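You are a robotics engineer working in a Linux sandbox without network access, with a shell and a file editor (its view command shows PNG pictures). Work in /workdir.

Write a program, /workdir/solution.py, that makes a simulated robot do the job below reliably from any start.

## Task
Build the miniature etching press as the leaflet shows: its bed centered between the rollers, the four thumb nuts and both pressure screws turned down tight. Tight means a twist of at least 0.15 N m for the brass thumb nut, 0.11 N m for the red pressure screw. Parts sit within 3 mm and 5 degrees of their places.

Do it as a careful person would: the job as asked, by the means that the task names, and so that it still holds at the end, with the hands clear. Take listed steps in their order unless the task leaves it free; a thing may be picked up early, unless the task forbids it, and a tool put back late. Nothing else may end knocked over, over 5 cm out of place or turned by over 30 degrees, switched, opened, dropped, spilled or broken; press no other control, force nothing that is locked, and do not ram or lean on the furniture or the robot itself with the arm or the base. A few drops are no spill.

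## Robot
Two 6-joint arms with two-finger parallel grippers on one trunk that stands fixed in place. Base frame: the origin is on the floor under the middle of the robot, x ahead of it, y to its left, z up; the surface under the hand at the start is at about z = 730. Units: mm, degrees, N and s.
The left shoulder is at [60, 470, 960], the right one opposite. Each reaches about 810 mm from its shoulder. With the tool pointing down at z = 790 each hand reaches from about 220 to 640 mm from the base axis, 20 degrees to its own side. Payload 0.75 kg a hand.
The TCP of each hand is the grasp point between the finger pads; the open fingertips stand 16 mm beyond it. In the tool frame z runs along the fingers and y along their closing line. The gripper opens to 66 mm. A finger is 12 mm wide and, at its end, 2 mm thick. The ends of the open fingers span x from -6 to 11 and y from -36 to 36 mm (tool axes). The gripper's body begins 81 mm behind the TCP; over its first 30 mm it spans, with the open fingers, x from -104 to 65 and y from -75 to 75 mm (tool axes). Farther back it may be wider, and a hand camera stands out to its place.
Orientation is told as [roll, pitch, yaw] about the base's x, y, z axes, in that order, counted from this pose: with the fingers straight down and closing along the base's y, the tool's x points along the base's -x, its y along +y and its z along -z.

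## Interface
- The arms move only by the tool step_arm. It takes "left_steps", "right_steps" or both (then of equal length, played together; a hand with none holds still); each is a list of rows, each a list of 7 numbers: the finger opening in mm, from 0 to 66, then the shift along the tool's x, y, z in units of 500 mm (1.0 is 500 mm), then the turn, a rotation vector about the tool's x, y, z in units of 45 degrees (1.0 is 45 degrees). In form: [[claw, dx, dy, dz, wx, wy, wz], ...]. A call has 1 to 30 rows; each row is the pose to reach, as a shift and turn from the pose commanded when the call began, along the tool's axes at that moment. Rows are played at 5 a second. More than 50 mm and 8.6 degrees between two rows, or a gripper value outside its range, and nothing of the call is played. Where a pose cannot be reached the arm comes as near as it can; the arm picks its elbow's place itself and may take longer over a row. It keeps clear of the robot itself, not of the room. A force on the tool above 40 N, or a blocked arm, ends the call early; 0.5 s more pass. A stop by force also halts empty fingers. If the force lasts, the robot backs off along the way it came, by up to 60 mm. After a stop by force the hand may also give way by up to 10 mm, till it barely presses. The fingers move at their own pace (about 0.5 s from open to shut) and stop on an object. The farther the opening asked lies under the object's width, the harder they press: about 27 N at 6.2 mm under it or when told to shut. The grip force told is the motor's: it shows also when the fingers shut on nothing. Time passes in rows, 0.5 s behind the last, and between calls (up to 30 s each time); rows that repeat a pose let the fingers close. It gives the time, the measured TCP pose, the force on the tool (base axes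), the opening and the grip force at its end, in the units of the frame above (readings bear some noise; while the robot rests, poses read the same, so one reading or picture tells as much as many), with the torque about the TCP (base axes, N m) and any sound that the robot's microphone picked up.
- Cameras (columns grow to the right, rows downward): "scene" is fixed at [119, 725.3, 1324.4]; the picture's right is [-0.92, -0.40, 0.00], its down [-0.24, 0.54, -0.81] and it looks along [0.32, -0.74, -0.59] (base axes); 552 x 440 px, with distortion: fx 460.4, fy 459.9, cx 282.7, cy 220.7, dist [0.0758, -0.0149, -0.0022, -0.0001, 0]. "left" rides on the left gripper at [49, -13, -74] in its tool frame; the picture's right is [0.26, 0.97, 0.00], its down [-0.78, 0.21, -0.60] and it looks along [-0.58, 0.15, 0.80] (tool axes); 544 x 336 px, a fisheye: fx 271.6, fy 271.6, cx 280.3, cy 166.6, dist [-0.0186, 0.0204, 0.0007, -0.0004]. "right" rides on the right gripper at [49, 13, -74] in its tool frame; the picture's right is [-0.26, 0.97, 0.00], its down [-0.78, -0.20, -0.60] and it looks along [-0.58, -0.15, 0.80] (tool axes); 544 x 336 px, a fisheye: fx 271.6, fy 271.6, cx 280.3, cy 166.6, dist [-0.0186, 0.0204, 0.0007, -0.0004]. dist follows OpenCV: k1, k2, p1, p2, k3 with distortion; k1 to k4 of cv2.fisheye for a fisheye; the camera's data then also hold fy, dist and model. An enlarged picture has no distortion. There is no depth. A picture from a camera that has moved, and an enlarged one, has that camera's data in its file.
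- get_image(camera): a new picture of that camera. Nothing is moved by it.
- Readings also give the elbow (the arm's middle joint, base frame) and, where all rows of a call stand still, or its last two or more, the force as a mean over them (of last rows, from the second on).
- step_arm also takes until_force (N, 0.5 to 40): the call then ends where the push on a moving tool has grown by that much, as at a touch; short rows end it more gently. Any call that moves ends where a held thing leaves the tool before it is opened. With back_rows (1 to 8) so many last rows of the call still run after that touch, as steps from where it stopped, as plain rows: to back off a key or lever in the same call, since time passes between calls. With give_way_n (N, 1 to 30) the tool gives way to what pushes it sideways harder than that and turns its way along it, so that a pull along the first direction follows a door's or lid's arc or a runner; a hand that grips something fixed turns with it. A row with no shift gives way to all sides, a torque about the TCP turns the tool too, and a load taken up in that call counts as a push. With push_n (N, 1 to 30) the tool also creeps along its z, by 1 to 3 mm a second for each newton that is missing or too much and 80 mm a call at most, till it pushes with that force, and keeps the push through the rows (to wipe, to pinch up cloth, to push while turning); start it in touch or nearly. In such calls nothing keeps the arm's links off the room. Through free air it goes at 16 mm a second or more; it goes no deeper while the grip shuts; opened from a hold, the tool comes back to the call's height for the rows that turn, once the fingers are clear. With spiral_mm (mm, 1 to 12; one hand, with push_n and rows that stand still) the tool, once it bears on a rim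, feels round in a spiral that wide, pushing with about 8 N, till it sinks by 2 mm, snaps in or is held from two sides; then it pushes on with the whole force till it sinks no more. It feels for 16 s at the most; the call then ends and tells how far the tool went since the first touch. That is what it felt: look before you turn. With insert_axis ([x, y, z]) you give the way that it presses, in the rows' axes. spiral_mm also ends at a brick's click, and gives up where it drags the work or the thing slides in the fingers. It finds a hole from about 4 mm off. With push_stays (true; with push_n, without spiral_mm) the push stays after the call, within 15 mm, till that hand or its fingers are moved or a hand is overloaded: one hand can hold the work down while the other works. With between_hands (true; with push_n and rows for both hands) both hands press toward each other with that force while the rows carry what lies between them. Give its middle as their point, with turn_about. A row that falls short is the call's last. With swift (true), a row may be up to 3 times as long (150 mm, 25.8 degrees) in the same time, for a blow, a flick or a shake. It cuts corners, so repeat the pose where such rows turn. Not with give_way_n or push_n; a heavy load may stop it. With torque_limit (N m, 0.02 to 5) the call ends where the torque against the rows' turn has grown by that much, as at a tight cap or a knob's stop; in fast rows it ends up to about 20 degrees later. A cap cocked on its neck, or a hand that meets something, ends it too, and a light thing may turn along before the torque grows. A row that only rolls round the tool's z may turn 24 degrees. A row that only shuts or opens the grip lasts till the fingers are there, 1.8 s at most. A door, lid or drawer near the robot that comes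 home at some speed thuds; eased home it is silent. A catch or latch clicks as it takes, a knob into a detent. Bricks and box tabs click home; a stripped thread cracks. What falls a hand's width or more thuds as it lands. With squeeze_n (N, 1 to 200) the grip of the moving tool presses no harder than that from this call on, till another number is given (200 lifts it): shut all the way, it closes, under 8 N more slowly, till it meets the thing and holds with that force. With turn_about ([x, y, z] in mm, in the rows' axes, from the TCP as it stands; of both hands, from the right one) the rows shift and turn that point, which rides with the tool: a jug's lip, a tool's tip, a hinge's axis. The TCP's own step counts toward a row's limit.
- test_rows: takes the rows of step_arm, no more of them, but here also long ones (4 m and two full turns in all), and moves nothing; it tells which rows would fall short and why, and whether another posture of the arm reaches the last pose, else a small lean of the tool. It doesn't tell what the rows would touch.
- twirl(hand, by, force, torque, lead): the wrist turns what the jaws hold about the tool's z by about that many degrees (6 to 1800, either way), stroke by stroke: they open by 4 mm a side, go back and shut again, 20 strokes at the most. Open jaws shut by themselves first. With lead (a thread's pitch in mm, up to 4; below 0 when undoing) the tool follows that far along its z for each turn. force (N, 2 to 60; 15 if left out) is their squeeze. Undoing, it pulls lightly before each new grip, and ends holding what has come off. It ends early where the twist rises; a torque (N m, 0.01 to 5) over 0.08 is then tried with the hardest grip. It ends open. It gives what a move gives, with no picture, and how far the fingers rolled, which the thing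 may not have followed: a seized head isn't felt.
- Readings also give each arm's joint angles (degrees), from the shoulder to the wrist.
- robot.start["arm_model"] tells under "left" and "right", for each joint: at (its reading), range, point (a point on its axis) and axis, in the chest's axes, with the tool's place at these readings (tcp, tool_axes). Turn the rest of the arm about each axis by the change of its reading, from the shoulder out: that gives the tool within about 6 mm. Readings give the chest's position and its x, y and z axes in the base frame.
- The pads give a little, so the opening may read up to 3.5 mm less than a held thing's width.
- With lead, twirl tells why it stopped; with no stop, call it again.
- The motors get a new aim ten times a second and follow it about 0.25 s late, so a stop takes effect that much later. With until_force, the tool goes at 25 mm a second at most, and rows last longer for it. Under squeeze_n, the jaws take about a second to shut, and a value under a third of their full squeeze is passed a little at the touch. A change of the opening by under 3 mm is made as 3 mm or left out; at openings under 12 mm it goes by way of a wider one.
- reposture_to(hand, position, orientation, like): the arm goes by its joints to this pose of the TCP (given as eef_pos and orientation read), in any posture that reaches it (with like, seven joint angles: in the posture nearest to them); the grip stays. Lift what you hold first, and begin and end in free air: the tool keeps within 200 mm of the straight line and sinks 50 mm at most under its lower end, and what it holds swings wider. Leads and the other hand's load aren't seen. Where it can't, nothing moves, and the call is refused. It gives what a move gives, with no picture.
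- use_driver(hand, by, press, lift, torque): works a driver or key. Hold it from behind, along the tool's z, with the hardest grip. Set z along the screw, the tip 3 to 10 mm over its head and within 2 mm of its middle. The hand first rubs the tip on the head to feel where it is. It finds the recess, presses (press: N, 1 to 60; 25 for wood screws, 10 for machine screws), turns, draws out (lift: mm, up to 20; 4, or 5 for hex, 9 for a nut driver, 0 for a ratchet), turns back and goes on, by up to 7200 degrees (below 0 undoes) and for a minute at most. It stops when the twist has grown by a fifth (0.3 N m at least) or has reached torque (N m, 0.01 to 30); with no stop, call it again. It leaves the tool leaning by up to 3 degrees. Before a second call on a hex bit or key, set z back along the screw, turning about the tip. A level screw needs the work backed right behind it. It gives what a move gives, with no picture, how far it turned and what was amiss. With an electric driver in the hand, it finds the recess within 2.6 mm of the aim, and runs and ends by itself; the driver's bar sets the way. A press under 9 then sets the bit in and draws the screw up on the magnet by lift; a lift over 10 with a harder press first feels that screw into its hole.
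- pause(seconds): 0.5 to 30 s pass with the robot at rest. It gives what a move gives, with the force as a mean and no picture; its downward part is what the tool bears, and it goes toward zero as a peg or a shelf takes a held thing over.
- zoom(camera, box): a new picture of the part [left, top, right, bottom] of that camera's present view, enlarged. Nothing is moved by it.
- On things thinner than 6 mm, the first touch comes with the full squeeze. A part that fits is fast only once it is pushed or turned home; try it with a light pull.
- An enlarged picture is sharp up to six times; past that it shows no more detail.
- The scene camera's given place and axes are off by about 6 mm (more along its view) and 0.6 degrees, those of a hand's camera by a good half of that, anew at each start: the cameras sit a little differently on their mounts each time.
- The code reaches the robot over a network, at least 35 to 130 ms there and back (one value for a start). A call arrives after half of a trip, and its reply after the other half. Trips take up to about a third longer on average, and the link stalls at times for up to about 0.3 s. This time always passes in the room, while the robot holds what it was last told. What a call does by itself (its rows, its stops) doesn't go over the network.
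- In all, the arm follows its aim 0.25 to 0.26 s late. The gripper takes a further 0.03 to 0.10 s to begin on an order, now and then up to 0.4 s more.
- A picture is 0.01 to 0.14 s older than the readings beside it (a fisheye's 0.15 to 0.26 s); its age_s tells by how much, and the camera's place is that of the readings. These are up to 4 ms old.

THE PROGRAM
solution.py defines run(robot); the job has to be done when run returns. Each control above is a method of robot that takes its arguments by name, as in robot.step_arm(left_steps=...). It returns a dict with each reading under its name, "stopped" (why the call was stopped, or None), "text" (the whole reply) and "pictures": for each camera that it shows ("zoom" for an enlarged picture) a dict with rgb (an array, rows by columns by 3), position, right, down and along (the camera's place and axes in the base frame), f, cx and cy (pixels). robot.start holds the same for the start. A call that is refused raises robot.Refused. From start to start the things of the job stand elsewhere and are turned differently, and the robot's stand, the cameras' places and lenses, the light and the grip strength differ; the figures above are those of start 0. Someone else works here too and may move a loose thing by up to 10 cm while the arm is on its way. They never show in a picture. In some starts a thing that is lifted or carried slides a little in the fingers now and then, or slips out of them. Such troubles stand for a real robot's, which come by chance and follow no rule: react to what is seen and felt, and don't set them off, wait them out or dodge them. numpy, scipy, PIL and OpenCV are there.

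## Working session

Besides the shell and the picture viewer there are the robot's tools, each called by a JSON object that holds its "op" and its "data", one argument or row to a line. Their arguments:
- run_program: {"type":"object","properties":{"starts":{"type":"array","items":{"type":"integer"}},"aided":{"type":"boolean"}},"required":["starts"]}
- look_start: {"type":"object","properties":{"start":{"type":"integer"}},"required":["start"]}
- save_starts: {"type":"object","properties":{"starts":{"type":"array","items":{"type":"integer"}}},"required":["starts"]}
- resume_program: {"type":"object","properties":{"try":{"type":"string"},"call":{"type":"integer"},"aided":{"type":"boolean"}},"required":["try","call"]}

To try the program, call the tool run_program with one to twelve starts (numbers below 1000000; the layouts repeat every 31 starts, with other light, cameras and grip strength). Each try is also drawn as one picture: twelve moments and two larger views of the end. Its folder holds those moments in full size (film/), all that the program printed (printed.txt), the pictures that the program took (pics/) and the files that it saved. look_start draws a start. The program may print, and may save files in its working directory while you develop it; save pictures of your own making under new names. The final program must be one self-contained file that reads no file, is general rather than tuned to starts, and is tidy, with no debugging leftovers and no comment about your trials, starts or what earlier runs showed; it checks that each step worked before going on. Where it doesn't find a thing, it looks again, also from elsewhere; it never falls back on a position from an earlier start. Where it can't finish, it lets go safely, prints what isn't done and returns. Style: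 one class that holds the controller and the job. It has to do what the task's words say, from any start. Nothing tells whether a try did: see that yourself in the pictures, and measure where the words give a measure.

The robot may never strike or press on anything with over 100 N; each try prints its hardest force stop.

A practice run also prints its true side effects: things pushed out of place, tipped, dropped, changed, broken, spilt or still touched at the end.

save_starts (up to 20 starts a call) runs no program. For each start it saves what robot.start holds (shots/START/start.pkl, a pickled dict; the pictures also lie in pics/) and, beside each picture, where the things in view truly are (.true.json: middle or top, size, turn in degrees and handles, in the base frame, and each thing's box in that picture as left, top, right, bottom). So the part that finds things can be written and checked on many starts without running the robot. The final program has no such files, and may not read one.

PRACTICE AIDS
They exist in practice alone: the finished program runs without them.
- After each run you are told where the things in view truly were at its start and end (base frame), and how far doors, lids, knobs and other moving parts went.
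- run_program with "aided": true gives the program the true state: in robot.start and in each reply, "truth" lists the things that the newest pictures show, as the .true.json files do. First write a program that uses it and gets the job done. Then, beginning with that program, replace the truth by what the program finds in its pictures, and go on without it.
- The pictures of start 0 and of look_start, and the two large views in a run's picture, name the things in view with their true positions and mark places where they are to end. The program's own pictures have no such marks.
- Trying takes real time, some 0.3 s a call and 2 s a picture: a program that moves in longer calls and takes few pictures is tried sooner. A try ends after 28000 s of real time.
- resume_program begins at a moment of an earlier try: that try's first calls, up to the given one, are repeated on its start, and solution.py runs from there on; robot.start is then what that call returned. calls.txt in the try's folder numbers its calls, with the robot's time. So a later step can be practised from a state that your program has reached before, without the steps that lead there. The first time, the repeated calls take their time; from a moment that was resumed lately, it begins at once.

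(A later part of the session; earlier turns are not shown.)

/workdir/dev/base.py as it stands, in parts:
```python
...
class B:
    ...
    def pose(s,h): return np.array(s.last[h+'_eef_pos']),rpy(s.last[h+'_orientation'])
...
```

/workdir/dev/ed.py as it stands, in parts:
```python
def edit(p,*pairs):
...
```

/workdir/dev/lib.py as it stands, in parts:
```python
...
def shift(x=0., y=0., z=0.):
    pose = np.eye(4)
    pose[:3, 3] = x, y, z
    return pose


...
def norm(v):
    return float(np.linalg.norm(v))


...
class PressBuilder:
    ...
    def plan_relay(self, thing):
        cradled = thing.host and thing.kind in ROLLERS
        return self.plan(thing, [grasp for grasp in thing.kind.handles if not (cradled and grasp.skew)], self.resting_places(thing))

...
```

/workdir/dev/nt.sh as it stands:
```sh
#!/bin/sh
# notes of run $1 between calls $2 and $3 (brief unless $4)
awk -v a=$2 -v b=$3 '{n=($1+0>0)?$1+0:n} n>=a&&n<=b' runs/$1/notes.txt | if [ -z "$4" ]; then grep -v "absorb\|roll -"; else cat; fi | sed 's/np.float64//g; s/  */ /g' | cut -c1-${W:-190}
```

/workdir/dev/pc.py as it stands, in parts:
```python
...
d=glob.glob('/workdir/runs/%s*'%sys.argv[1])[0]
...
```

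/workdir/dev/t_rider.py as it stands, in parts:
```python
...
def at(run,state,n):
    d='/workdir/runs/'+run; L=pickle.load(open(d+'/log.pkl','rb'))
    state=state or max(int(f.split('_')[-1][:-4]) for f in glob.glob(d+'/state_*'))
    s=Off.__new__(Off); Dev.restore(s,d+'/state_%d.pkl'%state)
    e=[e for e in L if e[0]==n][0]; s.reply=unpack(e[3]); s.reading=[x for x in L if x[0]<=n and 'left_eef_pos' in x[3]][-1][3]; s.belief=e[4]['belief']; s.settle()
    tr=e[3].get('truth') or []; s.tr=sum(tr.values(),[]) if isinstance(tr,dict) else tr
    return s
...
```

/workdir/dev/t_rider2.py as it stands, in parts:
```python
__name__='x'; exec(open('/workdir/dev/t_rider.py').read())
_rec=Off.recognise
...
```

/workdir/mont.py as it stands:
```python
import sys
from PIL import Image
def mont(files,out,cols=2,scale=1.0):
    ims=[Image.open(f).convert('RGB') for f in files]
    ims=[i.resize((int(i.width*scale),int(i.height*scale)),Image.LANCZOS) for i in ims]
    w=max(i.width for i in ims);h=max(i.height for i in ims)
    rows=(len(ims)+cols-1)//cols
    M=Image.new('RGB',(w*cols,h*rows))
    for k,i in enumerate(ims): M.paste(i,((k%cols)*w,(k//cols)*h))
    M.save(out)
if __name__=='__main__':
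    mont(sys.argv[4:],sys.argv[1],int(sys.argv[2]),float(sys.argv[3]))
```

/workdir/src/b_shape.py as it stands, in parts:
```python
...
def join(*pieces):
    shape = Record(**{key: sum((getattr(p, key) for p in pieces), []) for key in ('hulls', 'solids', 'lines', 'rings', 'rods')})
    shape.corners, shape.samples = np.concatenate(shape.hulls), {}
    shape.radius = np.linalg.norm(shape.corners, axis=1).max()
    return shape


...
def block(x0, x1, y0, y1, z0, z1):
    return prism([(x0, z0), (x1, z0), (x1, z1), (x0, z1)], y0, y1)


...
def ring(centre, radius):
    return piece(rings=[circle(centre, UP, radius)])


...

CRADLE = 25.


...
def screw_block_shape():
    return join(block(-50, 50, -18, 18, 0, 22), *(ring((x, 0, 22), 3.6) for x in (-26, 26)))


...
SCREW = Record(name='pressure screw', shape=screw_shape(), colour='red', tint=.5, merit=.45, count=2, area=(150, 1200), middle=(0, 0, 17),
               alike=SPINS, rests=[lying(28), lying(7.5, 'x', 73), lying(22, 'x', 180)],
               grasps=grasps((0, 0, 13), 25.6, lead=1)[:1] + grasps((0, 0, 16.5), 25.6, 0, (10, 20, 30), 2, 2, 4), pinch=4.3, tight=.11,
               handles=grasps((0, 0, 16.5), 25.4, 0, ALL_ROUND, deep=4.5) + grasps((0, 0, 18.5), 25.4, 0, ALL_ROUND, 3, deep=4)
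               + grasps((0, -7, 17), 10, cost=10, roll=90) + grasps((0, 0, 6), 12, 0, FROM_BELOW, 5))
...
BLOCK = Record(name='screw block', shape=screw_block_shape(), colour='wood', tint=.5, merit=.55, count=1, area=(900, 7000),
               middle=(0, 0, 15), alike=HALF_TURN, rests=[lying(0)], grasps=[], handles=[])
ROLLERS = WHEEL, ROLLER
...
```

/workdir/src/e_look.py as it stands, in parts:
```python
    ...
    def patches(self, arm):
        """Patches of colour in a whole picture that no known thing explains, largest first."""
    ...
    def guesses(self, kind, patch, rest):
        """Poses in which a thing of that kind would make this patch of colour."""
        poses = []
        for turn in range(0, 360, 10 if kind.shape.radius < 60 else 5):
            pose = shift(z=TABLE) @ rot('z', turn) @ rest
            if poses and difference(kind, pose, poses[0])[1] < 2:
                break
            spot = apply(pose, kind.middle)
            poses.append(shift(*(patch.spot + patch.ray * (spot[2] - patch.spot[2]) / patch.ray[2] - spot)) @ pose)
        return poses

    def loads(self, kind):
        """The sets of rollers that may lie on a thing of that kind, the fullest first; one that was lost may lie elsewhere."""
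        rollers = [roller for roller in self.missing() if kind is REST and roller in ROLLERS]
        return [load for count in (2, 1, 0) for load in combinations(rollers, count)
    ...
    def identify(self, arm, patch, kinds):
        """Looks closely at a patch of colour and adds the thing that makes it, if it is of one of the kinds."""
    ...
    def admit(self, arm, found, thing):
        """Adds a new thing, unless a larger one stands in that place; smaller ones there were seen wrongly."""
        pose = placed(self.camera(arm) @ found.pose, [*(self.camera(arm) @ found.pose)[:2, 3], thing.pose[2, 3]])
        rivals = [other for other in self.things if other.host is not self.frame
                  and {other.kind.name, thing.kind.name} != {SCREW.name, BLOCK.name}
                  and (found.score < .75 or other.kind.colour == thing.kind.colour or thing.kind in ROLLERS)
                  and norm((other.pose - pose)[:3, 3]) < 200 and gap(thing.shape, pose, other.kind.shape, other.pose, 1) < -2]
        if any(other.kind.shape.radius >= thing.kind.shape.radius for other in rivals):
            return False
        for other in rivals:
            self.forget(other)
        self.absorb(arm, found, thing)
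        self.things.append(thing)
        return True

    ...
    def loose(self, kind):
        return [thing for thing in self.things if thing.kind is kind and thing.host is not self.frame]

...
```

```bash
cd /workdir; cat dev/pc.py; for s in 117 121 131; do echo $s; grep -n get_image runs/063_start$s/calls.txt | tail -12 | tr '\n' ';'; echo; done
```

```text
# montage of an unaided run's pictures by call number: pc.py RUN cols scale n,n,a-b
import sys,glob,os,cv2,numpy as np
d=glob.glob('/workdir/runs/%s*'%sys.argv[1])[0]
calls=[(int(l.split()[0]),l.split()[3]) for l in open(d+'/calls.txt') if len(l.split())>3]
pics=sorted((p for p in glob.glob(d+'/pics/*.png') if not os.path.basename(p).startswith('000_')),key=lambda p:int(os.path.basename(p).split('_')[0]))
idx={n:p for n,p in zip([n for n,c in calls if c in('zoom','get_image')],pics)}
want=[]
for w in sys.argv[4].split(','):
    a,_,b=w.partition('-'); want+=[n for n in range(int(a),int(b or a)+1) if n in idx]
sc=float(sys.argv[3]); cols=int(sys.argv[2]); ims=[]
H=544 if any('zoom' in idx[n] for n in want) else 336
for n in want:
    im=cv2.imread(idx[n]); c=np.zeros((H,544,3),np.uint8); c[:im.shape[0],:im.shape[1]]=im[:H,:544]
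    c=cv2.resize(c,None,fx=sc,fy=sc,interpolation=cv2.INTER_AREA); cv2.putText(c,'%d %s'%(n,idx[n].split('_')[-1][0]),(3,16),0,.55,(0,255,255),2); ims.append(c)
while len(ims)%cols: ims.append(ims[0]*0)
cv2.imwrite('/workdir/pics/a.png',np.vstack([np.hstack(ims[i:i+cols]) for i in range(0,len(ims),cols)]))
117
809:809 1126.2 s get_image;830:830 1159.3 s get_image;869:869 1235.9 s get_image;897:897 1273.8 s get_image;924:924 1329.0 s get_image;963:963 1403.2 s get_image;1021:1021 1525.3 s get_image;1057:1057 1582.6 s get_image;1105:1105 1677.5 s get_image;1151:1151 1770.4 s get_image;1181:1181 1817.5 s get_image;1210:1210 1856.5 s get_image;
121
621:621 816.4 s get_image;663:663 912.9 s get_image;691:691 947.0 s get_image;719:719 984.8 s get_image;772:772 1093.7 s get_image;805:805 1141.3 s get_image;855:855 1244.7 s get_image;906:906 1350.1 s get_image;930:930 1379.1 s get_image;966:966 1431.5 s get_image;1011:1011 1522.8 s get_image;1040:1040 1561.5 s get_image;
131
729:729 1114.8 s get_image;756:756 1163.1 s get_image;775:775 1190.7 s get_image;808:808 1244.1 s get_image;841:841 1299.2 s get_image;869:869 1349.3 s get_image;894:894 1396.4 s get_image;914:914 1426.6 s get_image;936:936 1453.3 s get_image;997:997 1579.7 s get_image;1054:1054 1703.9 s get_image;1114:1114 1817.6 s get_image;
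```

```bash
cd /workdir; python3 dev/pc.py 063_start117 4 0.7 1218-1228; cp pics/a.png pics/b1.png; python3 dev/pc.py 063_start121 4 0.7 1048-1058; cp pics/a.png pics/b2.png; python3 dev/pc.py 063_start131 4 0.7 1122-1132; cp pics/a.png pics/b3.png; python3 -c "
import cv2,numpy as np
cv2.imwrite('pics/a.png',np.vstack([cv2.imread('pics/b%d.png'%i)[:381] for i in (1,2,3)]))"
```

```text
(no output)
```

View /workdir/pics/a.png

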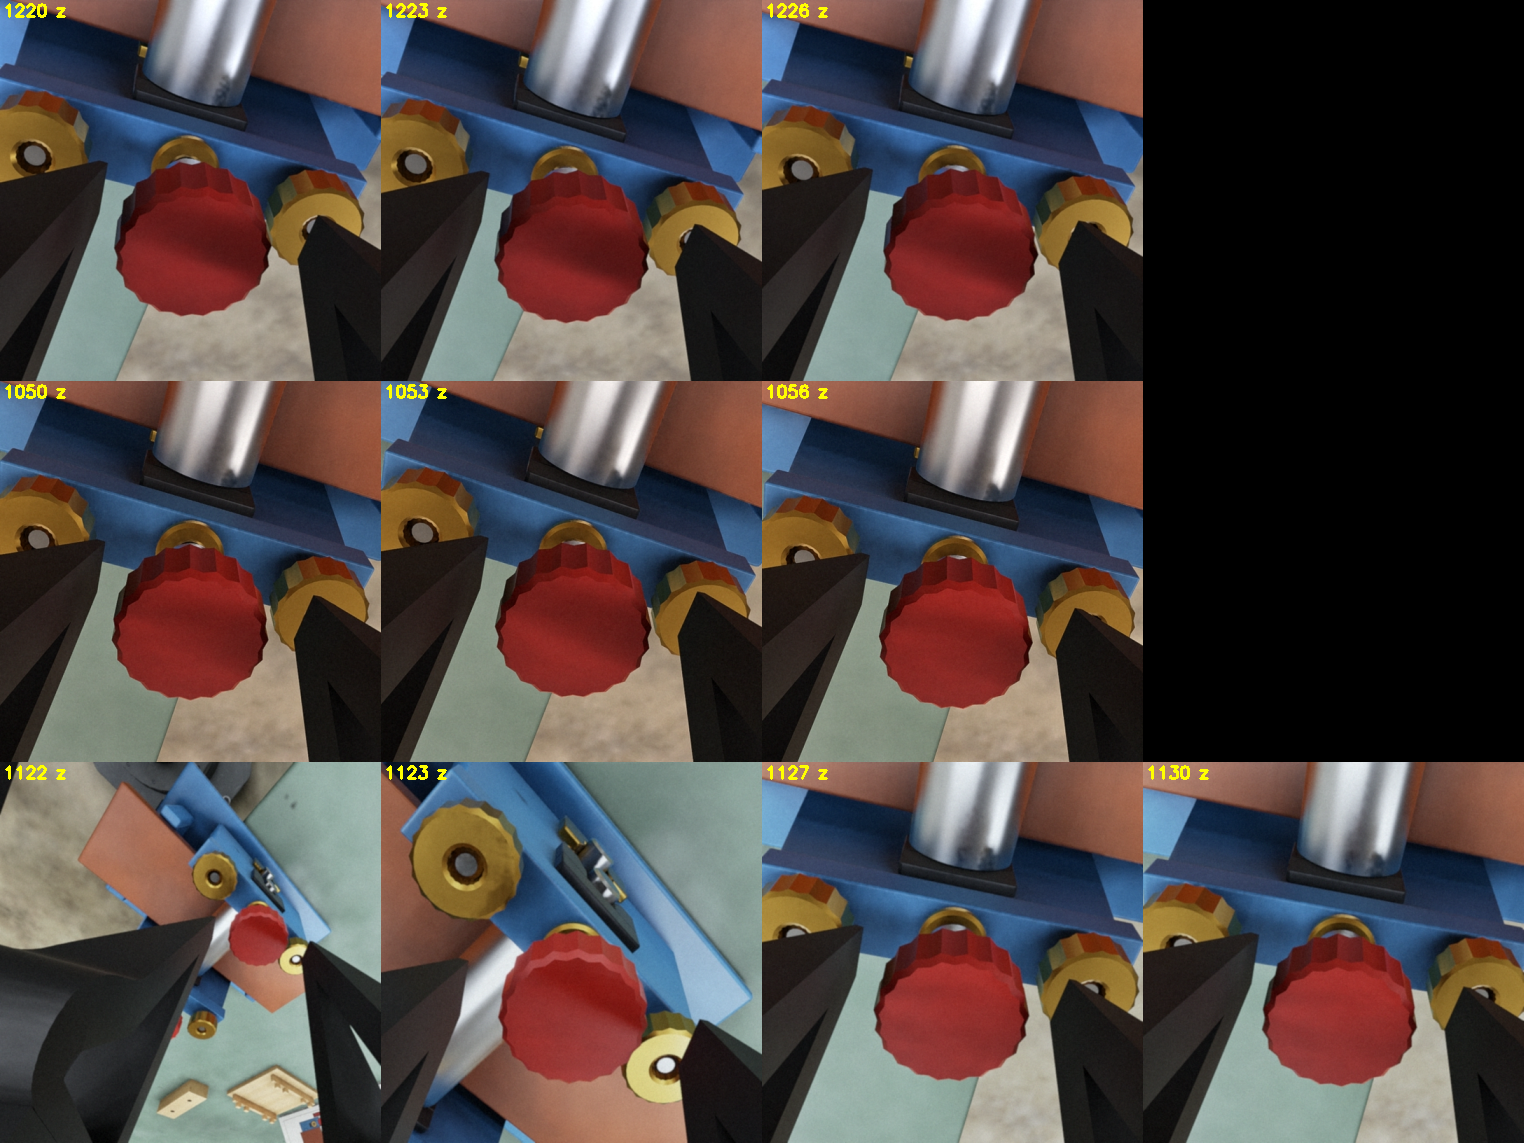

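```bash
cd /workdir; python3 dev/pc.py 063_start117 4 0.7 1172-1180; cp pics/a.png pics/b1.png; python3 dev/pc.py 063_start121 4 0.7 1002-1010; cp pics/a.png pics/b2.png; python3 dev/pc.py 063_start131 4 0.7 1043-1053; cp pics/a.png pics/b3.png; python3 -c "
import cv2,numpy as np
cv2.imwrite('pics/a.png',np.vstack([cv2.imread('pics/b%d.png'%i)[:381] for i in (1,2,3)]))"
```

```text
(no output)
```

View /workdir/pics/a.png

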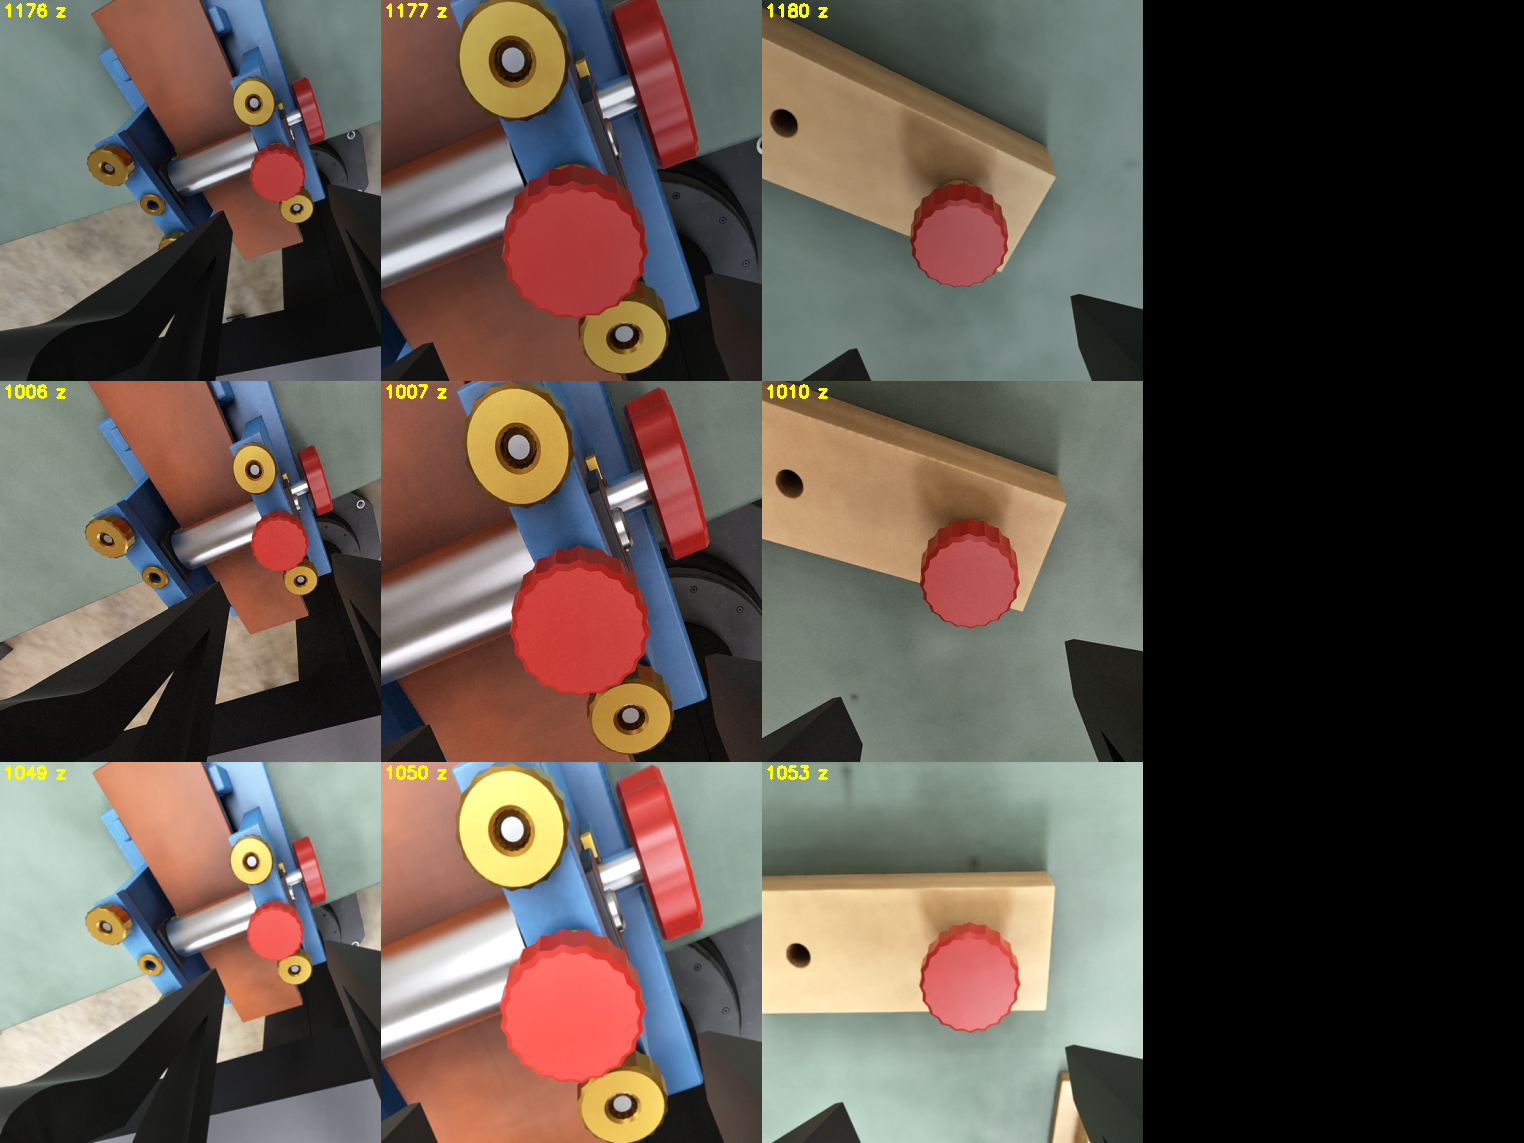

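```bash
cd /workdir; cp -r src dev/src_ctx12; cat dev/x26.py; cat dev/t_rider.py; W=200 dev/nt.sh 062_start4 290 345
```

```text
def drop(s,t,h,v=(0,0)):
    p=s.plan_relay(t)
    if p.cost==np.inf: raise RuntimeError('no plan to drop')
    s.take(p); a=p.arm
    s.glide(a,[s.drawn_in(a,shift(*v,h)@s.tool(a))],30,0); s.note(s.n,'#### DROP',t.kind.name); print(s.n,'DROP',t.kind.name)
    try: s.set_opening(a,min(a.span+4,66))
    except RuntimeError: pass
    s.set_opening(a,0); s.recover(a)
def upright(s):
    for _ in range(6):
        if SCREW in s.missing() and not any(a.held for a in s.arms): s.look_for(SCREW)
        s.empty_hands()
        ts=[t for t in s.loose(SCREW) if t.pose[2,2]<.9]
        if ts: s.relay(ts)
        elif SCREW in s.missing(): raise RuntimeError('screw missing')
        else: return
    raise RuntimeError('not upright')
def run(robot):
    s=Dev(robot); rng=np.random.default_rng(int(robot.start['left_eef_pos'][0]*10))
    def dropper(): drop(s,s.loose(SCREW)[rng.integers(2)],rng.uniform(10,50),rng.normal(size=2)*4)
    def stander(): upright(s)
    try:
        s.persist(s.calibrate); s.persist(s.survey); s.persist(s.place_frame)
        for k in range(4):
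            if all(t.pose[2,2]>.9 for t in s.loose(SCREW)): s.persist(dropper,tries=3)
            s.persist(stander,tries=6); print(s.n,'upright')
    except RuntimeError as e: print('gave up',e)
    finally: s.save()
exec(open('/workdir/dev/caselib.py').read())
import time
def at(run,state,n):
    d='/workdir/runs/'+run; L=pickle.load(open(d+'/log.pkl','rb'))
    state=state or max(int(f.split('_')[-1][:-4]) for f in glob.glob(d+'/state_*'))
    s=Off.__new__(Off); Dev.restore(s,d+'/state_%d.pkl'%state)
    e=[e for e in L if e[0]==n][0]; s.reply=unpack(e[3]); s.reading=[x for x in L if x[0]<=n and 'left_eef_pos' in x[3]][-1][3]; s.belief=e[4]['belief']; s.settle()
    tr=e[3].get('truth') or []; s.tr=sum(tr.values(),[]) if isinstance(tr,dict) else tr
    return s
if __name__=='__main__':
  ims=[]
  for st,n in {0:235,2:249,4:241,5:271,6:254,7:189,8:299,10:251}.items():
    s=at('060_start%d'%st,0,n); rest=s.loose(REST)[0]; a=s.right
    print('== start',st,'see',s.see(a,rest,18),[k.name for k in s.missing()])
    T={t['name']:t for t in s.tr}; R=[t for k,t in T.items() if 'rest' in k][0]
    print('  true',[(k,(inv(rest.pose)[:3,:3]@(np.subtract(t['centre'],[*R['centre'][:2],TABLE]))).round(1),round(t['yaw']-R['yaw'],1)) for k,t in T.items() if 'roller' in k and 'rest' not in k])
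    view=make_view(s.reply['pictures']['zoom'])
    for kind in ROLLERS:
        if kind in s.missing():
            t=time.time(); F=s.find_rider(a,view,rest,kind)
            for f,r in F: print('  ',kind.name,'s%.2f n%d w%.2f wood%.2f red%.2f room%.1f rest%.1f'%(f.score,len(f.points),f.whole,f.wood,f.red,f.room,f.rest),r.seat[:3,3],r.seat[:3,1])
            print('  time %.1f'%(time.time()-t))
            if F: f,r=max(F,key=lambda x:x[0].score); ims.append(overlay(view,kind.shape,f.pose,'%d'%st))
  while len(ims)%4: ims.append(ims[0]*0)
  cv2.imwrite('/workdir/pics/a.png',np.vstack([np.hstack(ims[i:i+4]) for i in range(0,len(ims),4)])[:,:,::-1])
290 rise 40 [ 4.41 0.22 42.46]
290 let go pressure screw [ 0.4 0.4 -0.7] [ 0. 0.1 -0.1] [0. 0. 0.] [ 4.1 1.4 42.3]
291 see pressure screw s0.63 n212 t0.94 b0.00 [ 0.58 0.06 0.04 -0.86 -0.3 0.15]
291 put at [ 435.43 -352.06 758. ]
291 ==== MARK stander t 375.2
291 -- take right pressure screw [ 460.52 -305.74 758. ] cost 0.0 tilt 0 t 375.2
295 see pressure screw s0.72 n150 t0.98 b0.00 [ 0.03 3.15 -0.32 0.58 -0.08 -2.84]
297 hop err [3.02 2.26 1.48] [-0.09 -0.76 -0.23] droop [ 0.1 0.47 -0.01 0.05 0.17 -0.16]
298 see pressure screw s0.62 n213 t0.97 b0.00 [-0.34 0.76 -0.22 0.14 0.48 -6.55]
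299 hop err [-1.06 0.33 -0.08] [-0.11 0.23 0.14] droop [ 0.12 0.47 0.01 0.15 0.29 -0.12]
300 see pressure screw s0.61 n213 t0.98 b0.00 [-0.14 0.19 -0.3 0.76 0.74 0.37]
301 sink 13.2 short -0.9 moved [ -0.36 -0.24 -14.05] F [-0.4, 0.0, 3.1]
303 rise 40 [ 0.63 -0.09 40.72]
304 held pressure s0.63 n289 change [ 0.52 -0.38 -0.93 -0.56 -0.68 -0. ] pos [ 1.53 -0.38 28.07] w 24.5
305 #### DROP pressure screw
309 rise 53 [ 0.66 -1.17 54.98]
309 ==== MARK dropper t 400.8
313 id -pressure s0.43 n39 b0.00 i0.84 t1.00 w0.18 [ 473.89 -303.26 752. ]
317 id -pressure s0.59 n58 b0.00 i0.83 t1.00 w0.19 [ 449.52 -301.93 737.5 ]
321 id -pressure s0.59 n129 b0.00 i0.85 t1.00 w0.42 [ 455.67 -322.26 737.5 ]
344 id -pressure s0.62 n95 b0.00 i0.90 t0.85 w0.48 [ 479.36 -314.8 737.5 ]
```

```bash
cd /workdir; cat dev/caselib.py; grep " id " runs/062_start4/notes.txt | awk '$1>300' | grep pressure; grep " id " runs/062_start5/notes.txt | awk '$1>400' | grep pressure; python3 mont.py pics/a.png 4 0.7 runs/062_start4/v0313.jpg runs/062_start4/v0317.jpg runs/062_start4/v0321.jpg runs/062_start4/v0344.jpg runs/062_start5/v0432.jpg runs/062_start5/v0529.jpg
```

```text
import sys,os,io,glob,copy; sys.path.insert(0,'/workdir/dev')
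exec(open(os.environ.get('LIB','/workdir/dev/lib.py')).read()); exec(open('/workdir/dev/harness.py').read())
from util import mont
def unpack(d):
    d=dict(d); d['pictures']={c:{**p,'rgb':cv2.imdecode(p['png'],1)[:,:,::-1]} for c,p in d['pics'].items()}; return d
class Off(PressBuilder):
    def call(s,control,**kw): return s.reply
def cases(pattern='*'):
    for f in sorted(glob.glob('/workdir/dev/cases_%s.pkl'%pattern)):
        C,start=pickle.load(open(f,'rb')); lens=make_view(unpack(start)['pictures']['left'])
        for c in C: c['lens']=lens; c['name']='%s:%d'%(c['run'].split('start')[1],c['n']); yield c
def setup(c):
    class Un(pickle.Unpickler):
        def persistent_load(self,k): return c['lens'] if k=='lens' else NAMED[k[6:]].shape if k.startswith('shape ') else NAMED[k]
    st,x=Un(io.BytesIO(c['state'])).load(); s=Off.__new__(Off); s.__dict__.update(st); s.reply=unpack(c['entry']); x=Record(**x)
    x.view=make_view(s.reply['pictures']['zoom']); tr=c['entry'].get('truth') or []; tr=sum(tr.values(),[]) if isinstance(tr,dict) else tr
    at=x.patch.spot if x.what=='id' else x.thing.pose[:3,3]
    x.true=min(tr,key=lambda t:norm(np.subtract(t['centre'],at)[:2]),default=None)
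    if x.true and norm(np.subtract(x.true['centre'],at)[:2])>32: x.true=None
    return s,x
def overlay(view,shape,pose,text='',bl=()):
    im=(255*(view.rgb/255.)**.75).astype(np.uint8)
    if shape is not None:
        p,_,_=visible(view,shape,pose,bl,5)
        for u in project(view,apply(pose,p)) if len(p) else (): cv2.circle(im,(int(u[0]*16),int(u[1]*16)),10,(255,0,0),-1,cv2.LINE_AA,4)
        u=project(view,pose[:3,3])[0]; h=int(1.25*shape.radius*view.f[0]/norm(pose[:3,3]))
        im=cv2.resize(cv2.getRectSubPix(im,(2*h,2*h),tuple(map(float,u))),(320,320),interpolation=cv2.INTER_CUBIC)
    else: im=cv2.resize(im,(320,320))
    cv2.putText(im,text,(2,14),0,.45,(0,0,0),3); cv2.putText(im,text,(2,14),0,.45,(255,255,0),1); return im
313 id -pressure  s0.43 n39 b0.00 i0.84 t1.00 w0.18 [ 473.89 -303.26  752.  ]
317 id -pressure  s0.59 n58 b0.00 i0.83 t1.00 w0.19 [ 449.52 -301.93  737.5 ]
321 id -pressure  s0.59 n129 b0.00 i0.85 t1.00 w0.42 [ 455.67 -322.26  737.5 ]
344 id -pressure  s0.62 n95 b0.00 i0.90 t0.85 w0.48 [ 479.36 -314.8   737.5 ]
348 id -pressure  s0.50 n83 b0.00 i0.85 t1.00 w0.38 [ 455.71 -314.7   737.5 ]
352 id -pressure  s0.62 n65 b0.00 i0.86 t1.00 w0.42 [ 462.26 -324.99  737.5 ]
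375 id -pressure  s0.55 n76 b0.00 i0.85 t0.92 w0.39 [ 473.78 -306.25  737.5 ]
379 id -pressure  s0.46 n64 b0.00 i0.82 t0.95 w0.34 [ 460.97 -297.18  752.  ]
408 id -pressure  s0.47 n49 b0.00 i0.83 t1.00 w0.17 [ 454.3  -325.14  737.5 ]
417 id -pressure  s0.31 n155 b0.00 i0.78 t0.13 w0.79 [ 462.72 -295.79  758.  ]
421 id -pressure  s0.56 n60 b0.03 i0.82 t0.97 w0.20 [ 449.25 -302.14  737.5 ]
425 id -pressure  s0.69 n28 b0.00 i0.85 t1.00 w0.11 [ 469.26 -317.12  752.  ]
448 id -pressure  s0.61 n97 b0.00 i0.90 t0.85 w0.49 [ 479.42 -315.69  737.5 ]
452 id -pressure  s0.63 n81 b0.00 i0.85 t1.00 w0.38 [ 456.23 -314.36  737.5 ]
456 id -pressure  s0.63 n64 b0.00 i0.86 t1.00 w0.41 [ 462.63 -324.37  737.5 ]
479 id -pressure  s0.54 n77 b0.00 i0.86 t0.91 w0.39 [ 473.5  -306.83  737.5 ]
483 id -pressure  s0.24 n197 b0.01 i0.97 t0.45 w0.99 [ 468.78 -302.92  758.  ]
512 id -pressure  s0.47 n94 b0.00 i0.83 t1.00 w0.32 [ 454.86 -325.53  737.5 ]
528 id -pressure  s0.57 n56 b0.00 i0.78 t1.00 w0.20 [ 457.66 -311.72  737.5 ]
532 id -pressure  s0.45 n49 b0.00 i0.87 t0.96 w0.19 [ 463.84 -294.14  752.  ]
536 id -pressure  s0.59 n33 b0.00 i0.81 t1.00 w0.11 [ 454.5  -319.49  737.5 ]
559 id -pressure  s0.60 n99 b0.00 i0.89 t0.85 w0.50 [ 480.59 -316.08  737.5 ]
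563 id -pressure  s0.51 n83 b0.00 i0.85 t1.00 w0.38 [ 456.12 -314.13  737.5 ]
567 id -pressure  s0.65 n92 b0.00 i0.86 t1.00 w0.42 [ 462.58 -324.83  737.5 ]
590 id -pressure  s0.54 n77 b0.00 i0.86 t0.90 w0.39 [ 473.86 -306.81  737.5 ]
594 id -pressure  s0.24 n197 b0.01 i0.98 t0.45 w0.99 [ 468.72 -302.82  758.  ]
623 id -pressure  s0.56 n122 b0.00 i0.84 t1.00 w0.41 [ 453.14 -323.44  737.5 ]
632 id -pressure  s0.45 n95 b0.00 i0.84 t0.86 w0.33 [ 458.93 -313.16  737.5 ]
636 id -pressure  s0.60 n56 b0.00 i0.83 t1.00 w0.18 [ 448.96 -301.38  737.5 ]
640 id -pressure  s0.57 n95 b0.00 i0.84 t1.00 w0.31 [ 455.49 -322.52  737.5 ]
663 id -pressure  s0.61 n97 b0.00 i0.89 t0.85 w0.49 [ 479.64 -315.55  737.5 ]
667 id -pressure  s0.61 n79 b0.00 i0.85 t1.00 w0.37 [ 455.99 -314.4   737.5 ]
671 id -pressure  s0.63 n92 b0.00 i0.86 t1.00 w0.42 [ 462.58 -324.73  737.5 ]
694 id -pressure  s0.55 n72 b0.00 i0.86 t0.90 w0.37 [ 473.69 -305.6   737.5 ]
698 id -pressure  s0.24 n197 b0.00 i0.97 t0.44 w0.99 [ 468.77 -302.53  758.  ]
727 id -pressure  s0.49 n128 b0.00 i0.85 t1.00 w0.43 [ 453.16 -323.11  737.5 ]
780 id +pressure  s0.78 n157 b0.00 i0.99 t0.99 w0.79 [ 435.29 -347.21  758.  ]
782 id -pressure  s0.58 n73 b0.00 i0.89 t0.88 w0.38 [ 475.89 -316.53  737.5 ]
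791 id -pressure  s0.58 n55 b0.00 i0.85 t1.00 w0.25 [ 450.84 -312.41  737.5 ]
797 id -pressure  s0.65 n57 b0.00 i0.86 t1.00 w0.37 [ 457.67 -324.39  737.5 ]
820 id -pressure  s0.58 n57 b0.00 i0.92 t0.98 w0.30 [ 465.03 -307.53  737.5 ]
824 id -pressure  s0.28 n215 b0.01 i0.95 t0.53 w1.00 [ 463.12 -300.02  758.  ]
853 id -pressure  s0.50 n87 b0.00 i0.84 t1.00 w0.29 [ 448.59 -324.93  737.5 ]
860 id -pressure  s0.65 n82 b0.00 i0.79 t1.00 w0.29 [ 453.18 -310.26  737.5 ]
864 id -pressure  s0.26 n214 b0.00 i0.93 t0.45 w0.98 [ 461.46 -302.47  758.  ]
868 id -pressure  s0.54 n91 b0.00 i0.84 t1.00 w0.30 [ 448.72 -321.07  737.5 ]
891 id -pressure  s0.61 n69 b0.00 i0.89 t0.88 w0.36 [ 469.66 -316.46  737.5 ]
895 id -pressure  s0.46 n53 b0.17 i0.69 t0.51 w0.27 [ 460.2  -288.83  737.5 ]
899 id -pressure  s0.60 n57 b0.00 i0.89 t1.00 w0.37 [ 455.89 -324.35  737.5 ]
922 id -pressure  s0.52 n52 b0.00 i0.89 t1.00 w0.29 [ 466.21 -309.78  737.5 ]
926 id -pressure  s0.29 n215 b0.01 i0.95 t0.53 w1.00 [ 463.25 -300.44  758.  ]
955 id -pressure  s0.52 n94 b0.00 i0.84 t1.00 w0.32 [ 449.03 -324.71  737.5 ]
971 id -pressure  s0.48 n74 b0.00 i0.84 t1.00 w0.39 [ 469.19 -302.39  752.  ]
975 id -pressure  s0.25 n217 b0.00 i0.93 t0.45 w1.00 [ 461.72 -302.91  758.  ]
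979 id -pressure  s0.56 n93 b0.00 i0.84 t1.00 w0.31 [ 448.87 -320.78  737.5 ]
1002 id -pressure  s0.60 n68 b0.00 i0.89 t0.88 w0.35 [ 469.5 -316.4  737.5]
1006 id -pressure  s0.44 n35 b0.00 i0.89 t1.00 w0.28 [ 463.55 -306.08  752.  ]
1010 id -pressure  s0.61 n57 b0.00 i0.88 t1.00 w0.37 [ 455.64 -324.12  737.5 ]
1033 id -pressure  s0.54 n49 b0.00 i0.94 t0.96 w0.25 [ 466.67 -310.28  737.5 ]
1037 id -pressure  s0.26 n217 b0.00 i0.95 t0.52 w1.00 [ 463.23 -300.44  758.  ]
1066 id -pressure  s0.52 n86 b0.00 i0.84 t1.00 w0.29 [ 448.81 -324.67  737.5 ]
432 id -pressure  s0.70 n159 b0.08 i0.93 t0.67 w0.76 [ 566.31 -190.07  737.5 ]
472 id -pressure  s0.74 n28 b0.00 i0.88 t0.64 w0.16 [ 540.99 -176.17  758.  ]
529 id -pressure  s0.67 n169 b0.09 i0.90 t0.69 w0.81 [ 565.6  -190.72  737.5 ]
558 id -pressure  s0.74 n120 b0.07 i0.98 t0.58 w0.44 [ 571.27 -193.81  737.5 ]
633 id -pressure  s0.70 n159 b0.09 i0.93 t0.67 w0.76 [ 566.48 -190.32  737.5 ]
662 id -pressure  s0.63 n205 b0.09 i0.89 t0.76 w0.75 [ 567.85 -194.32  737.5 ]
730 id -pressure  s0.68 n160 b0.10 i0.92 t0.67 w0.77 [ 565.99 -190.19  737.5 ]
759 id -pressure  s0.62 n212 b0.08 i0.89 t0.77 w0.77 [ 567.38 -194.15  737.5 ]
800 id +pressure  s0.76 n155 b0.00 i0.99 t1.00 w0.80 [ 431.43 -283.17  758.  ]
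810 id -pressure  s0.65 n112 b0.04 i0.83 t0.71 w0.53 [ 555.97 -188.19  737.5 ]
811 id -pressure  s0.41 n204 b0.05 i0.68 t0.61 w0.96 [ 521.52 -185.88  737.5 ]
816 id -pressure  s0.34 n138 b0.01 i0.62 t0.38 w0.54 [ 509.64 -178.12  758.  ]
850 id -pressure  s0.66 n140 b0.16 i0.98 t0.61 w0.66 [ 562.01 -189.03  737.5 ]
876 id +pressure  s0.63 n248 b0.12 i0.89 t0.73 w0.83 [ 557.32 -193.17  737.5 ]
```

View /workdir/pics/a.png

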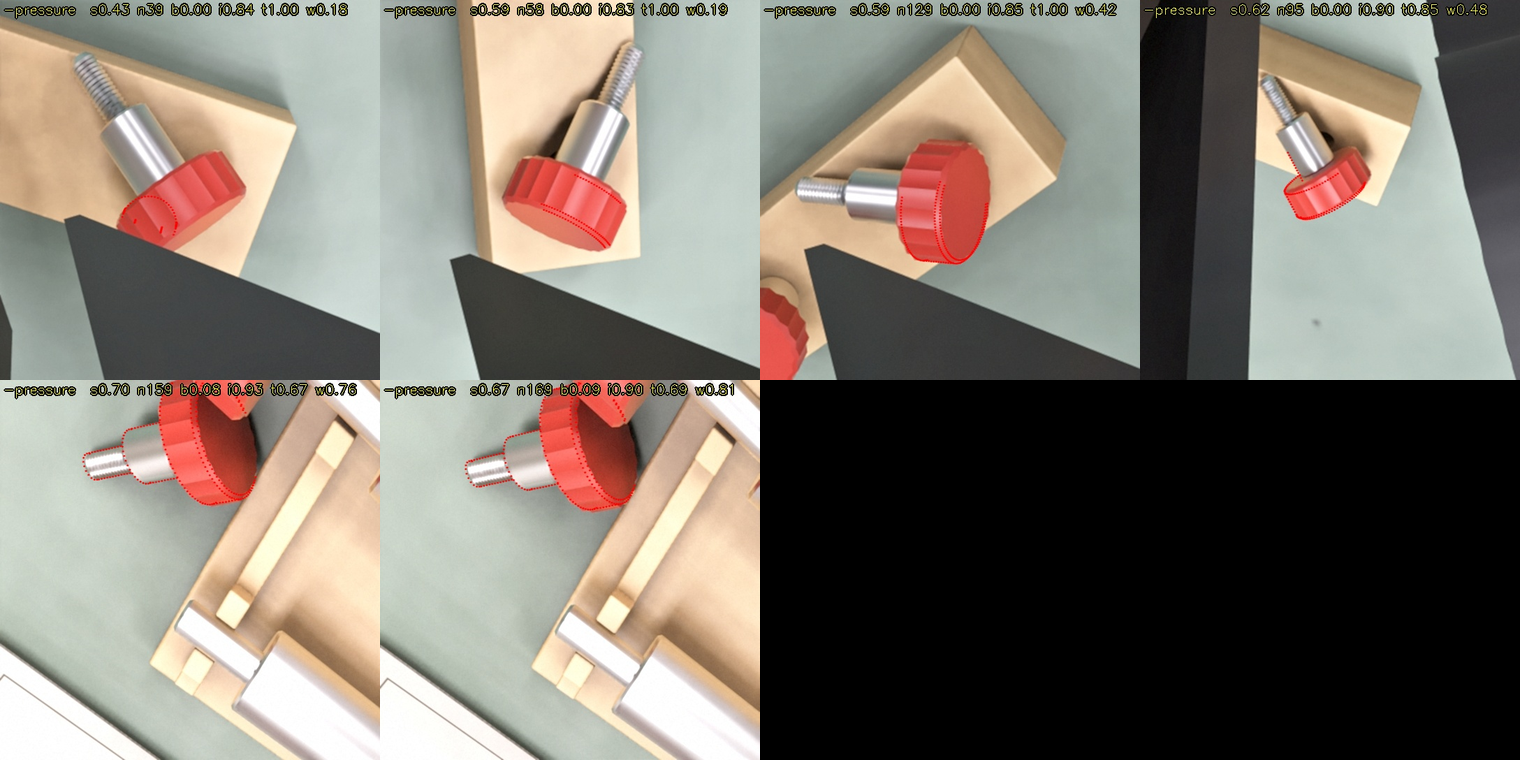

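```bash
cd /workdir; cat dev/ed.py; python3 - <<'E'
exec(open('dev/ed.py').read())
edit('src/e_look.py',
('''        """Poses in which a thing of that kind would make this patch of colour."""
''','''        """Poses in which a thing of that kind would make this patch of colour; a lost screw may lie on top of its block."""
'''),
('''/ patch.ray[2] - spot)) @ pose)
        return poses
''','''/ patch.ray[2] - spot)) @ pose)
        if (kind is SCREW and kind.name in self.last_places and rest[2, 2] < .9
                and any(norm(holder.pose[:3, 3] - patch.spot) < 70 for holder in self.loose(BLOCK))):
            poses += [shift(*patch.ray * BLOCK_TOP / patch.ray[2]) @ pose for pose in poses]
        return poses
'''),
('''        rivals = [other for other in self.things if other.host is not self.frame
                  and {other.kind.name, thing.kind.name} != {SCREW.name, BLOCK.name}
                  and (found.score < .75 or other.kind.colour == thing.kind.colour or thing.kind in ROLLERS)
''','''        sure = found.score > (.6 if thing.kind is SCREW else .75) and thing.kind not in ROLLERS
        rivals = [other for other in self.things if other.host is not self.frame
                  and {other.kind.name, thing.kind.name} != {SCREW.name, BLOCK.name}
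                  and (not sure or other.kind.colour == thing.kind.colour)
'''))
edit('src/b_shape.py',
('CRADLE = 25.\n','CRADLE, BLOCK_TOP = 25., 22.\n'),
('join(block(-50, 50, -18, 18, 0, 22), *(ring((x, 0, 22), 3.6)','join(block(-50, 50, -18, 18, 0, BLOCK_TOP), *(ring((x, 0, BLOCK_TOP), 3.6)'))
E
./build.sh full; cat > dev/t_onblock.py <<'E'
exec(open('/workdir/dev/t_rider.py').read().split("if __name__")[0])
ims=[]
for run,state,ns in ('062_start4',309,(313,317,321,344,348,352,375,379,408,417)),('062_start5',0,(432,472,529,558,662)):
  for n in ns:
    s=at(run,state,n-1); a=s.right
    if 'right' not in s.reply['pictures']: print(n,'no overview'); continue
    P=[p for p in s.patches(a) if p.colour=='red']; s2=at(run,state,n); s.reply=s2.reply; k=len(s.things); b=s.belief.copy()
    if not P: print(n,'no patch'); continue
    s.identify(a,P[0],[SCREW]); T=[t['centre'] for t in s2.tr if 'screw' in t['name'] and 'block' not in t['name']]
    print(run,n,len(s.things)>k and (s.things[-1].pose[:3,3], s.things[-1].pose[:3,2], 'plan %.1f'%s.plan_relay(s.things[-1]).cost),T,(s.belief-b)[6:12])
E
python3 dev/t_onblock.py
```

```text
def edit(p,*pairs):
    p='/workdir/'+p; s=open(p).read()
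    for a,b in pairs:
        if isinstance(a,tuple):
            i=s.index(a[0]); j=s.index(a[1],i) if a[1] else len(s); s=s[:i]+b+s[j:]
        else:
            assert a in s,(p,a); s=s.replace(a,b)
    open(p,'w').write(s)
062_start4 313 (array([ 451.68, -308.51,  759.5 ]), array([0.86, 0.41, 0.29]), 'plan 6.3') [[448.0, -306.0, 761.0], [431.0, -347.0, 758.0]] [ 0.    0.18  0.25  0.   -0.12 -0.  ]
062_start4 317 (array([ 452.87, -309.51,  759.5 ]), array([0.86, 0.41, 0.29]), 'plan 6.3') [[448.0, -306.0, 761.0], [431.0, -347.0, 758.0]] [-0. -0. -0.  0. -0. -0.]
062_start4 321 (array([ 453.86, -310.47,  759.5 ]), array([0.86, 0.43, 0.29]), 'plan 6.3') [[448.0, -306.0, 761.0], [431.0, -347.0, 758.0]] [-0.    0.03  0.03  0.    0.18  0.03]
062_start4 344 (array([ 457.  , -306.73,  759.5 ]), array([0.87, 0.4 , 0.29]), 'plan 6.5') [[448.0, -306.0, 761.0], [431.0, -347.0, 758.0]] [-0.01 -0.01  0.24  0.19 -0.11 -0.05]
062_start4 348 (array([ 451.21, -309.33,  759.5 ]), array([0.87, 0.39, 0.29]), 'plan 6.3') [[448.0, -306.0, 761.0], [431.0, -347.0, 758.0]] [-0.    0.13  0.13  0.04  0.23  0.02]
062_start4 352 (array([ 454.05, -310.34,  759.5 ]), array([0.87, 0.4 , 0.29]), 'plan 6.3') [[448.0, -306.0, 761.0], [431.0, -347.0, 758.0]] [-0.    0.02  0.03  0.03  0.22  0.02]
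062_start4 375 (array([ 453.78, -306.8 ,  759.5 ]), array([0.87, 0.39, 0.29]), 'plan 6.4') [[448.0, -306.0, 761.0], [431.0, -347.0, 758.0]] [-0.01  0.02  0.29  0.15 -0.11 -0.04]
062_start4 379 (array([ 451.97, -308.93,  759.5 ]), array([0.86, 0.43, 0.29]), 'plan 6.3') [[448.0, -306.0, 761.0], [431.0, -347.0, 758.0]] [-0.   -0.05 -0.    0.    0.17 -0.  ]
062_start4 408 (array([ 452.65, -310.45,  759.5 ]), array([0.87, 0.4 , 0.29]), 'plan 6.3') [[448.0, -306.0, 761.0], [431.0, -347.0, 758.0]] [ 0.   -0.08 -0.02 -0.03  0.34  0.04]
062_start4 417 False [[448.0, -306.0, 761.0], [431.0, -347.0, 758.0]] [0. 0. 0. 0. 0. 0.]
062_start5 432 (array([ 564.54, -189.27,  737.5 ]), array([-0.8 ,  0.52,  0.29]), 'plan inf') [[562.0, -191.0, 739.0], [431.0, -284.0, 758.0]] [ 0.01 -0.04 -0.04 -0.17 -0.04 -0.09]
062_start5 472 False [[562.0, -191.0, 739.0], [431.0, -284.0, 758.0]] [0. 0. 0. 0. 0. 0.]
062_start5 529 (array([ 564.8 , -189.47,  737.5 ]), array([-0.81,  0.51,  0.29]), 'plan inf') [[562.0, -191.0, 739.0], [431.0, -284.0, 758.0]] [ 0.01 -0.07 -0.06 -0.15 -0.03 -0.08]
062_start5 558 False [[562.0, -191.0, 739.0], [431.0, -284.0, 758.0]] [0. 0. 0. 0. 0. 0.]
062_start5 662 (array([ 566.33, -190.86,  737.5 ]), array([-0.81,  0.51,  0.29]), 'plan inf') [[562.0, -191.0, 739.0], [431.0, -284.0, 758.0]] [ 0.01 -0.04 -0.04 -0.22 -0.02 -0.15]
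```

```bash
cd /workdir; cat dev/offmc.py; nproc; free -g | head -2
```

```text
# Monte Carlo of the planner: layouts x joint errors x frame turns x moved / tumbled parts.  usage: offmc.py mode seed0 seed1
import sys; sys.argv,args=sys.argv[:1],sys.argv[1:]
from offplan import *
import glob,os
LAY=sorted(int(os.path.basename(p)) for p in glob.glob('/workdir/shots/*'))[:30]
class MC(Off):
    def put_aside(s,arm):
        t=arm.held; g=s.place_aside(arm); arm.held=None
        tilt=angle(g[:3,2],UP)
        if t.kind is BRIDGE and (abs(tilt-42)<3 or abs(tilt-130)<3):
            r=t.kind.rests[0 if tilt<60 else 1]
            g=min((shift(*g[:2,3],TABLE)@rot('z',a)@r@k for a in range(0,360,5) for k in HALF_TURN),key=lambda p:norm(untwist(inv(p)@g)[3:]))
        elif t.kind is SCREW and abs(tilt-100)<3: g=shift(*g[:2,3],TABLE)@rot('z',heading(g[:2,2])+90)@SCREW.rests[1]
        elif not any(angle(g[2,:3],(r@k)[2,:3])<1 for r,k in product(t.kind.rests,t.kind.alike)): raise RuntimeError('no steady place')
        t.pose=g; s.out.append('A(%d,%d,%d t%d)'%(*g[:3,3],tilt))
    def move_frame(s,way):
        super().move_frame(way)
        s.belief[12:]+=s.rng.normal(size=3)*([2,3,1.5] if way[0] else [5,2,2])+([0,0,1.5] if way[0] else [3,0,1]); s.settle()
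    def inspect(s,t): pass
    def draw_rest(s,r):
        if s.rest_drawn or s.plan_relay(r).cost<np.inf: return
        p=s.plan_in_place(r.host,REST.grasps); s.rest_drawn=True; r.host.pose=shift(*-30*unit((r.host.pose[:3,3]-shoulder(p.arm.side))[:2]))@r.host.pose; s.settle(); s.out.append('DRAWREST')
    def lay(s,seat):
        if s.mode!='plain' and s.rng.random()<.25: s.disturb(seat.kind)
        if seat.kind in (NUT,SCREW):
            reach, side = min((wrist_reach(s.frame.pose, seat, side), side) for side in (1, -1))
            if reach > REACH - 2: s.draw_near(side)
        super().lay(seat)
        if seat.kind in (NUT,SCREW):
            t=[t for t in s.things if t.kind is seat.kind and t.host is s.frame and norm((t.seat-seat.pose)[:2,3])<3][0]
            p=s.plan_in_place(t,t.kind.grasps[:1]); t.seat=seat.pose; s.settle()
            if p.arm is s.left: s.out.append('Lturn')
        else:
            for t in s.things:
                if t.kind is seat.kind and t.host is s.frame and norm((t.seat-seat.pose)[:2,3])<3: t.seat=nearest_alike(t.kind,seat.pose,t.seat)
            s.settle()
    def disturb(s,kind):
        if kind in (WHEEL,ROLLER) and s.mode=='move': return
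        t=s.loose(kind)[s.rng.integers(len(s.loose(kind)))]
        for _ in range(200):
            i=s.rng.integers(len(kind.rests)) if s.mode=='drop' else 0
            if kind is SCREW: i=max(i,1)
            p=shift(*t.pose[:2,3]+unit(s.rng.normal(size=2))*s.rng.uniform(10,100),TABLE)@rot('z',s.rng.uniform(0,360))@kind.rests[i]
            c=cells_of(apply(p,kind.shape.corners))
            if (c>=0).all() and (c<MAP_SIZE).all() and s.bare[c[:,0],c[:,1]].all() and all(gap(kind.shape,p,o.kind.shape,o.pose,20)>(3 if s.mode=='drop' else 10) for o in s.things if o is not t):
                t.pose=p; t.host=None; s.out.append('<%s r%d (%d,%d)>'%(kind.name,i,*p[:2,3])); return
def trial(mode,seed):
    k=LAY[seed%len(LAY)]; s=world(k); s.__class__=MC; s.mode=mode; s.rest_drawn=False; s.rng=np.random.default_rng(seed)
    B=np.load('/workdir/dev/beliefs.npy'); s.belief[:12]=1.15*np.array([B[s.rng.integers(len(B)),j%6] for j in range(12)])
    if mode=='shift':
        s.mode='plain'; f=s.middle.copy()
        for _ in range(50):
            d=np.array([s.rng.choice([415,465,515,565]),s.rng.choice([-120,-70,-20,30,80,130])])-f
            P=np.array([t.pose[:2,3]+d for t in s.things if t is not s.frame])
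            far=np.minimum(*[np.linalg.norm(P-shoulder(q)[:2],axis=1) for q in (1,-1)]).max()
            if d.any() and P[:,0].min()>205 and far<740: break
        else: d=np.zeros(2)
        for t in s.things: t.pose=shift(*d)@t.pose
        s.belief[12:14]+=d; s.settle(); s.middle=f=f+d; s.out.append('@%s'%f)
        X,Y=np.mgrid[:MAP_SIZE[0],:MAP_SIZE[1]]*CELL+MAP_CORNER[:,None,None]
        s.bare=(X>f[0]-248)&(X<f[0]+230)&(abs(Y-f[1])<520)
    def go(f,*a):
        for n in range(3):
            try: return f(*a)
            except RuntimeError as e: err=e; s.out.append('(%s)'%e)
        raise err
    try:
        go(s.place_frame)
        for seat in LAID+SCREWED: go(s.lay,seat)
    except RuntimeError as e: s.out.append('!!!! %s'%e)
    return k,s
if __name__=='__main__':
    for seed in range(int(args[1]),int(args[2])):
        t=time.time(); k,s=trial(args[0],seed)
        print(seed,'L%d'%k,'%.0fs'%(time.time()-t),s.belief[12:],(lambda o: o if len(o)<1100 else o[:700]+' ... '+o[-300:])(' '.join(s.out)),flush=True)
2
               total        used        free      shared  buff/cache   available
Mem:               3           0           2           0           0           3
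```

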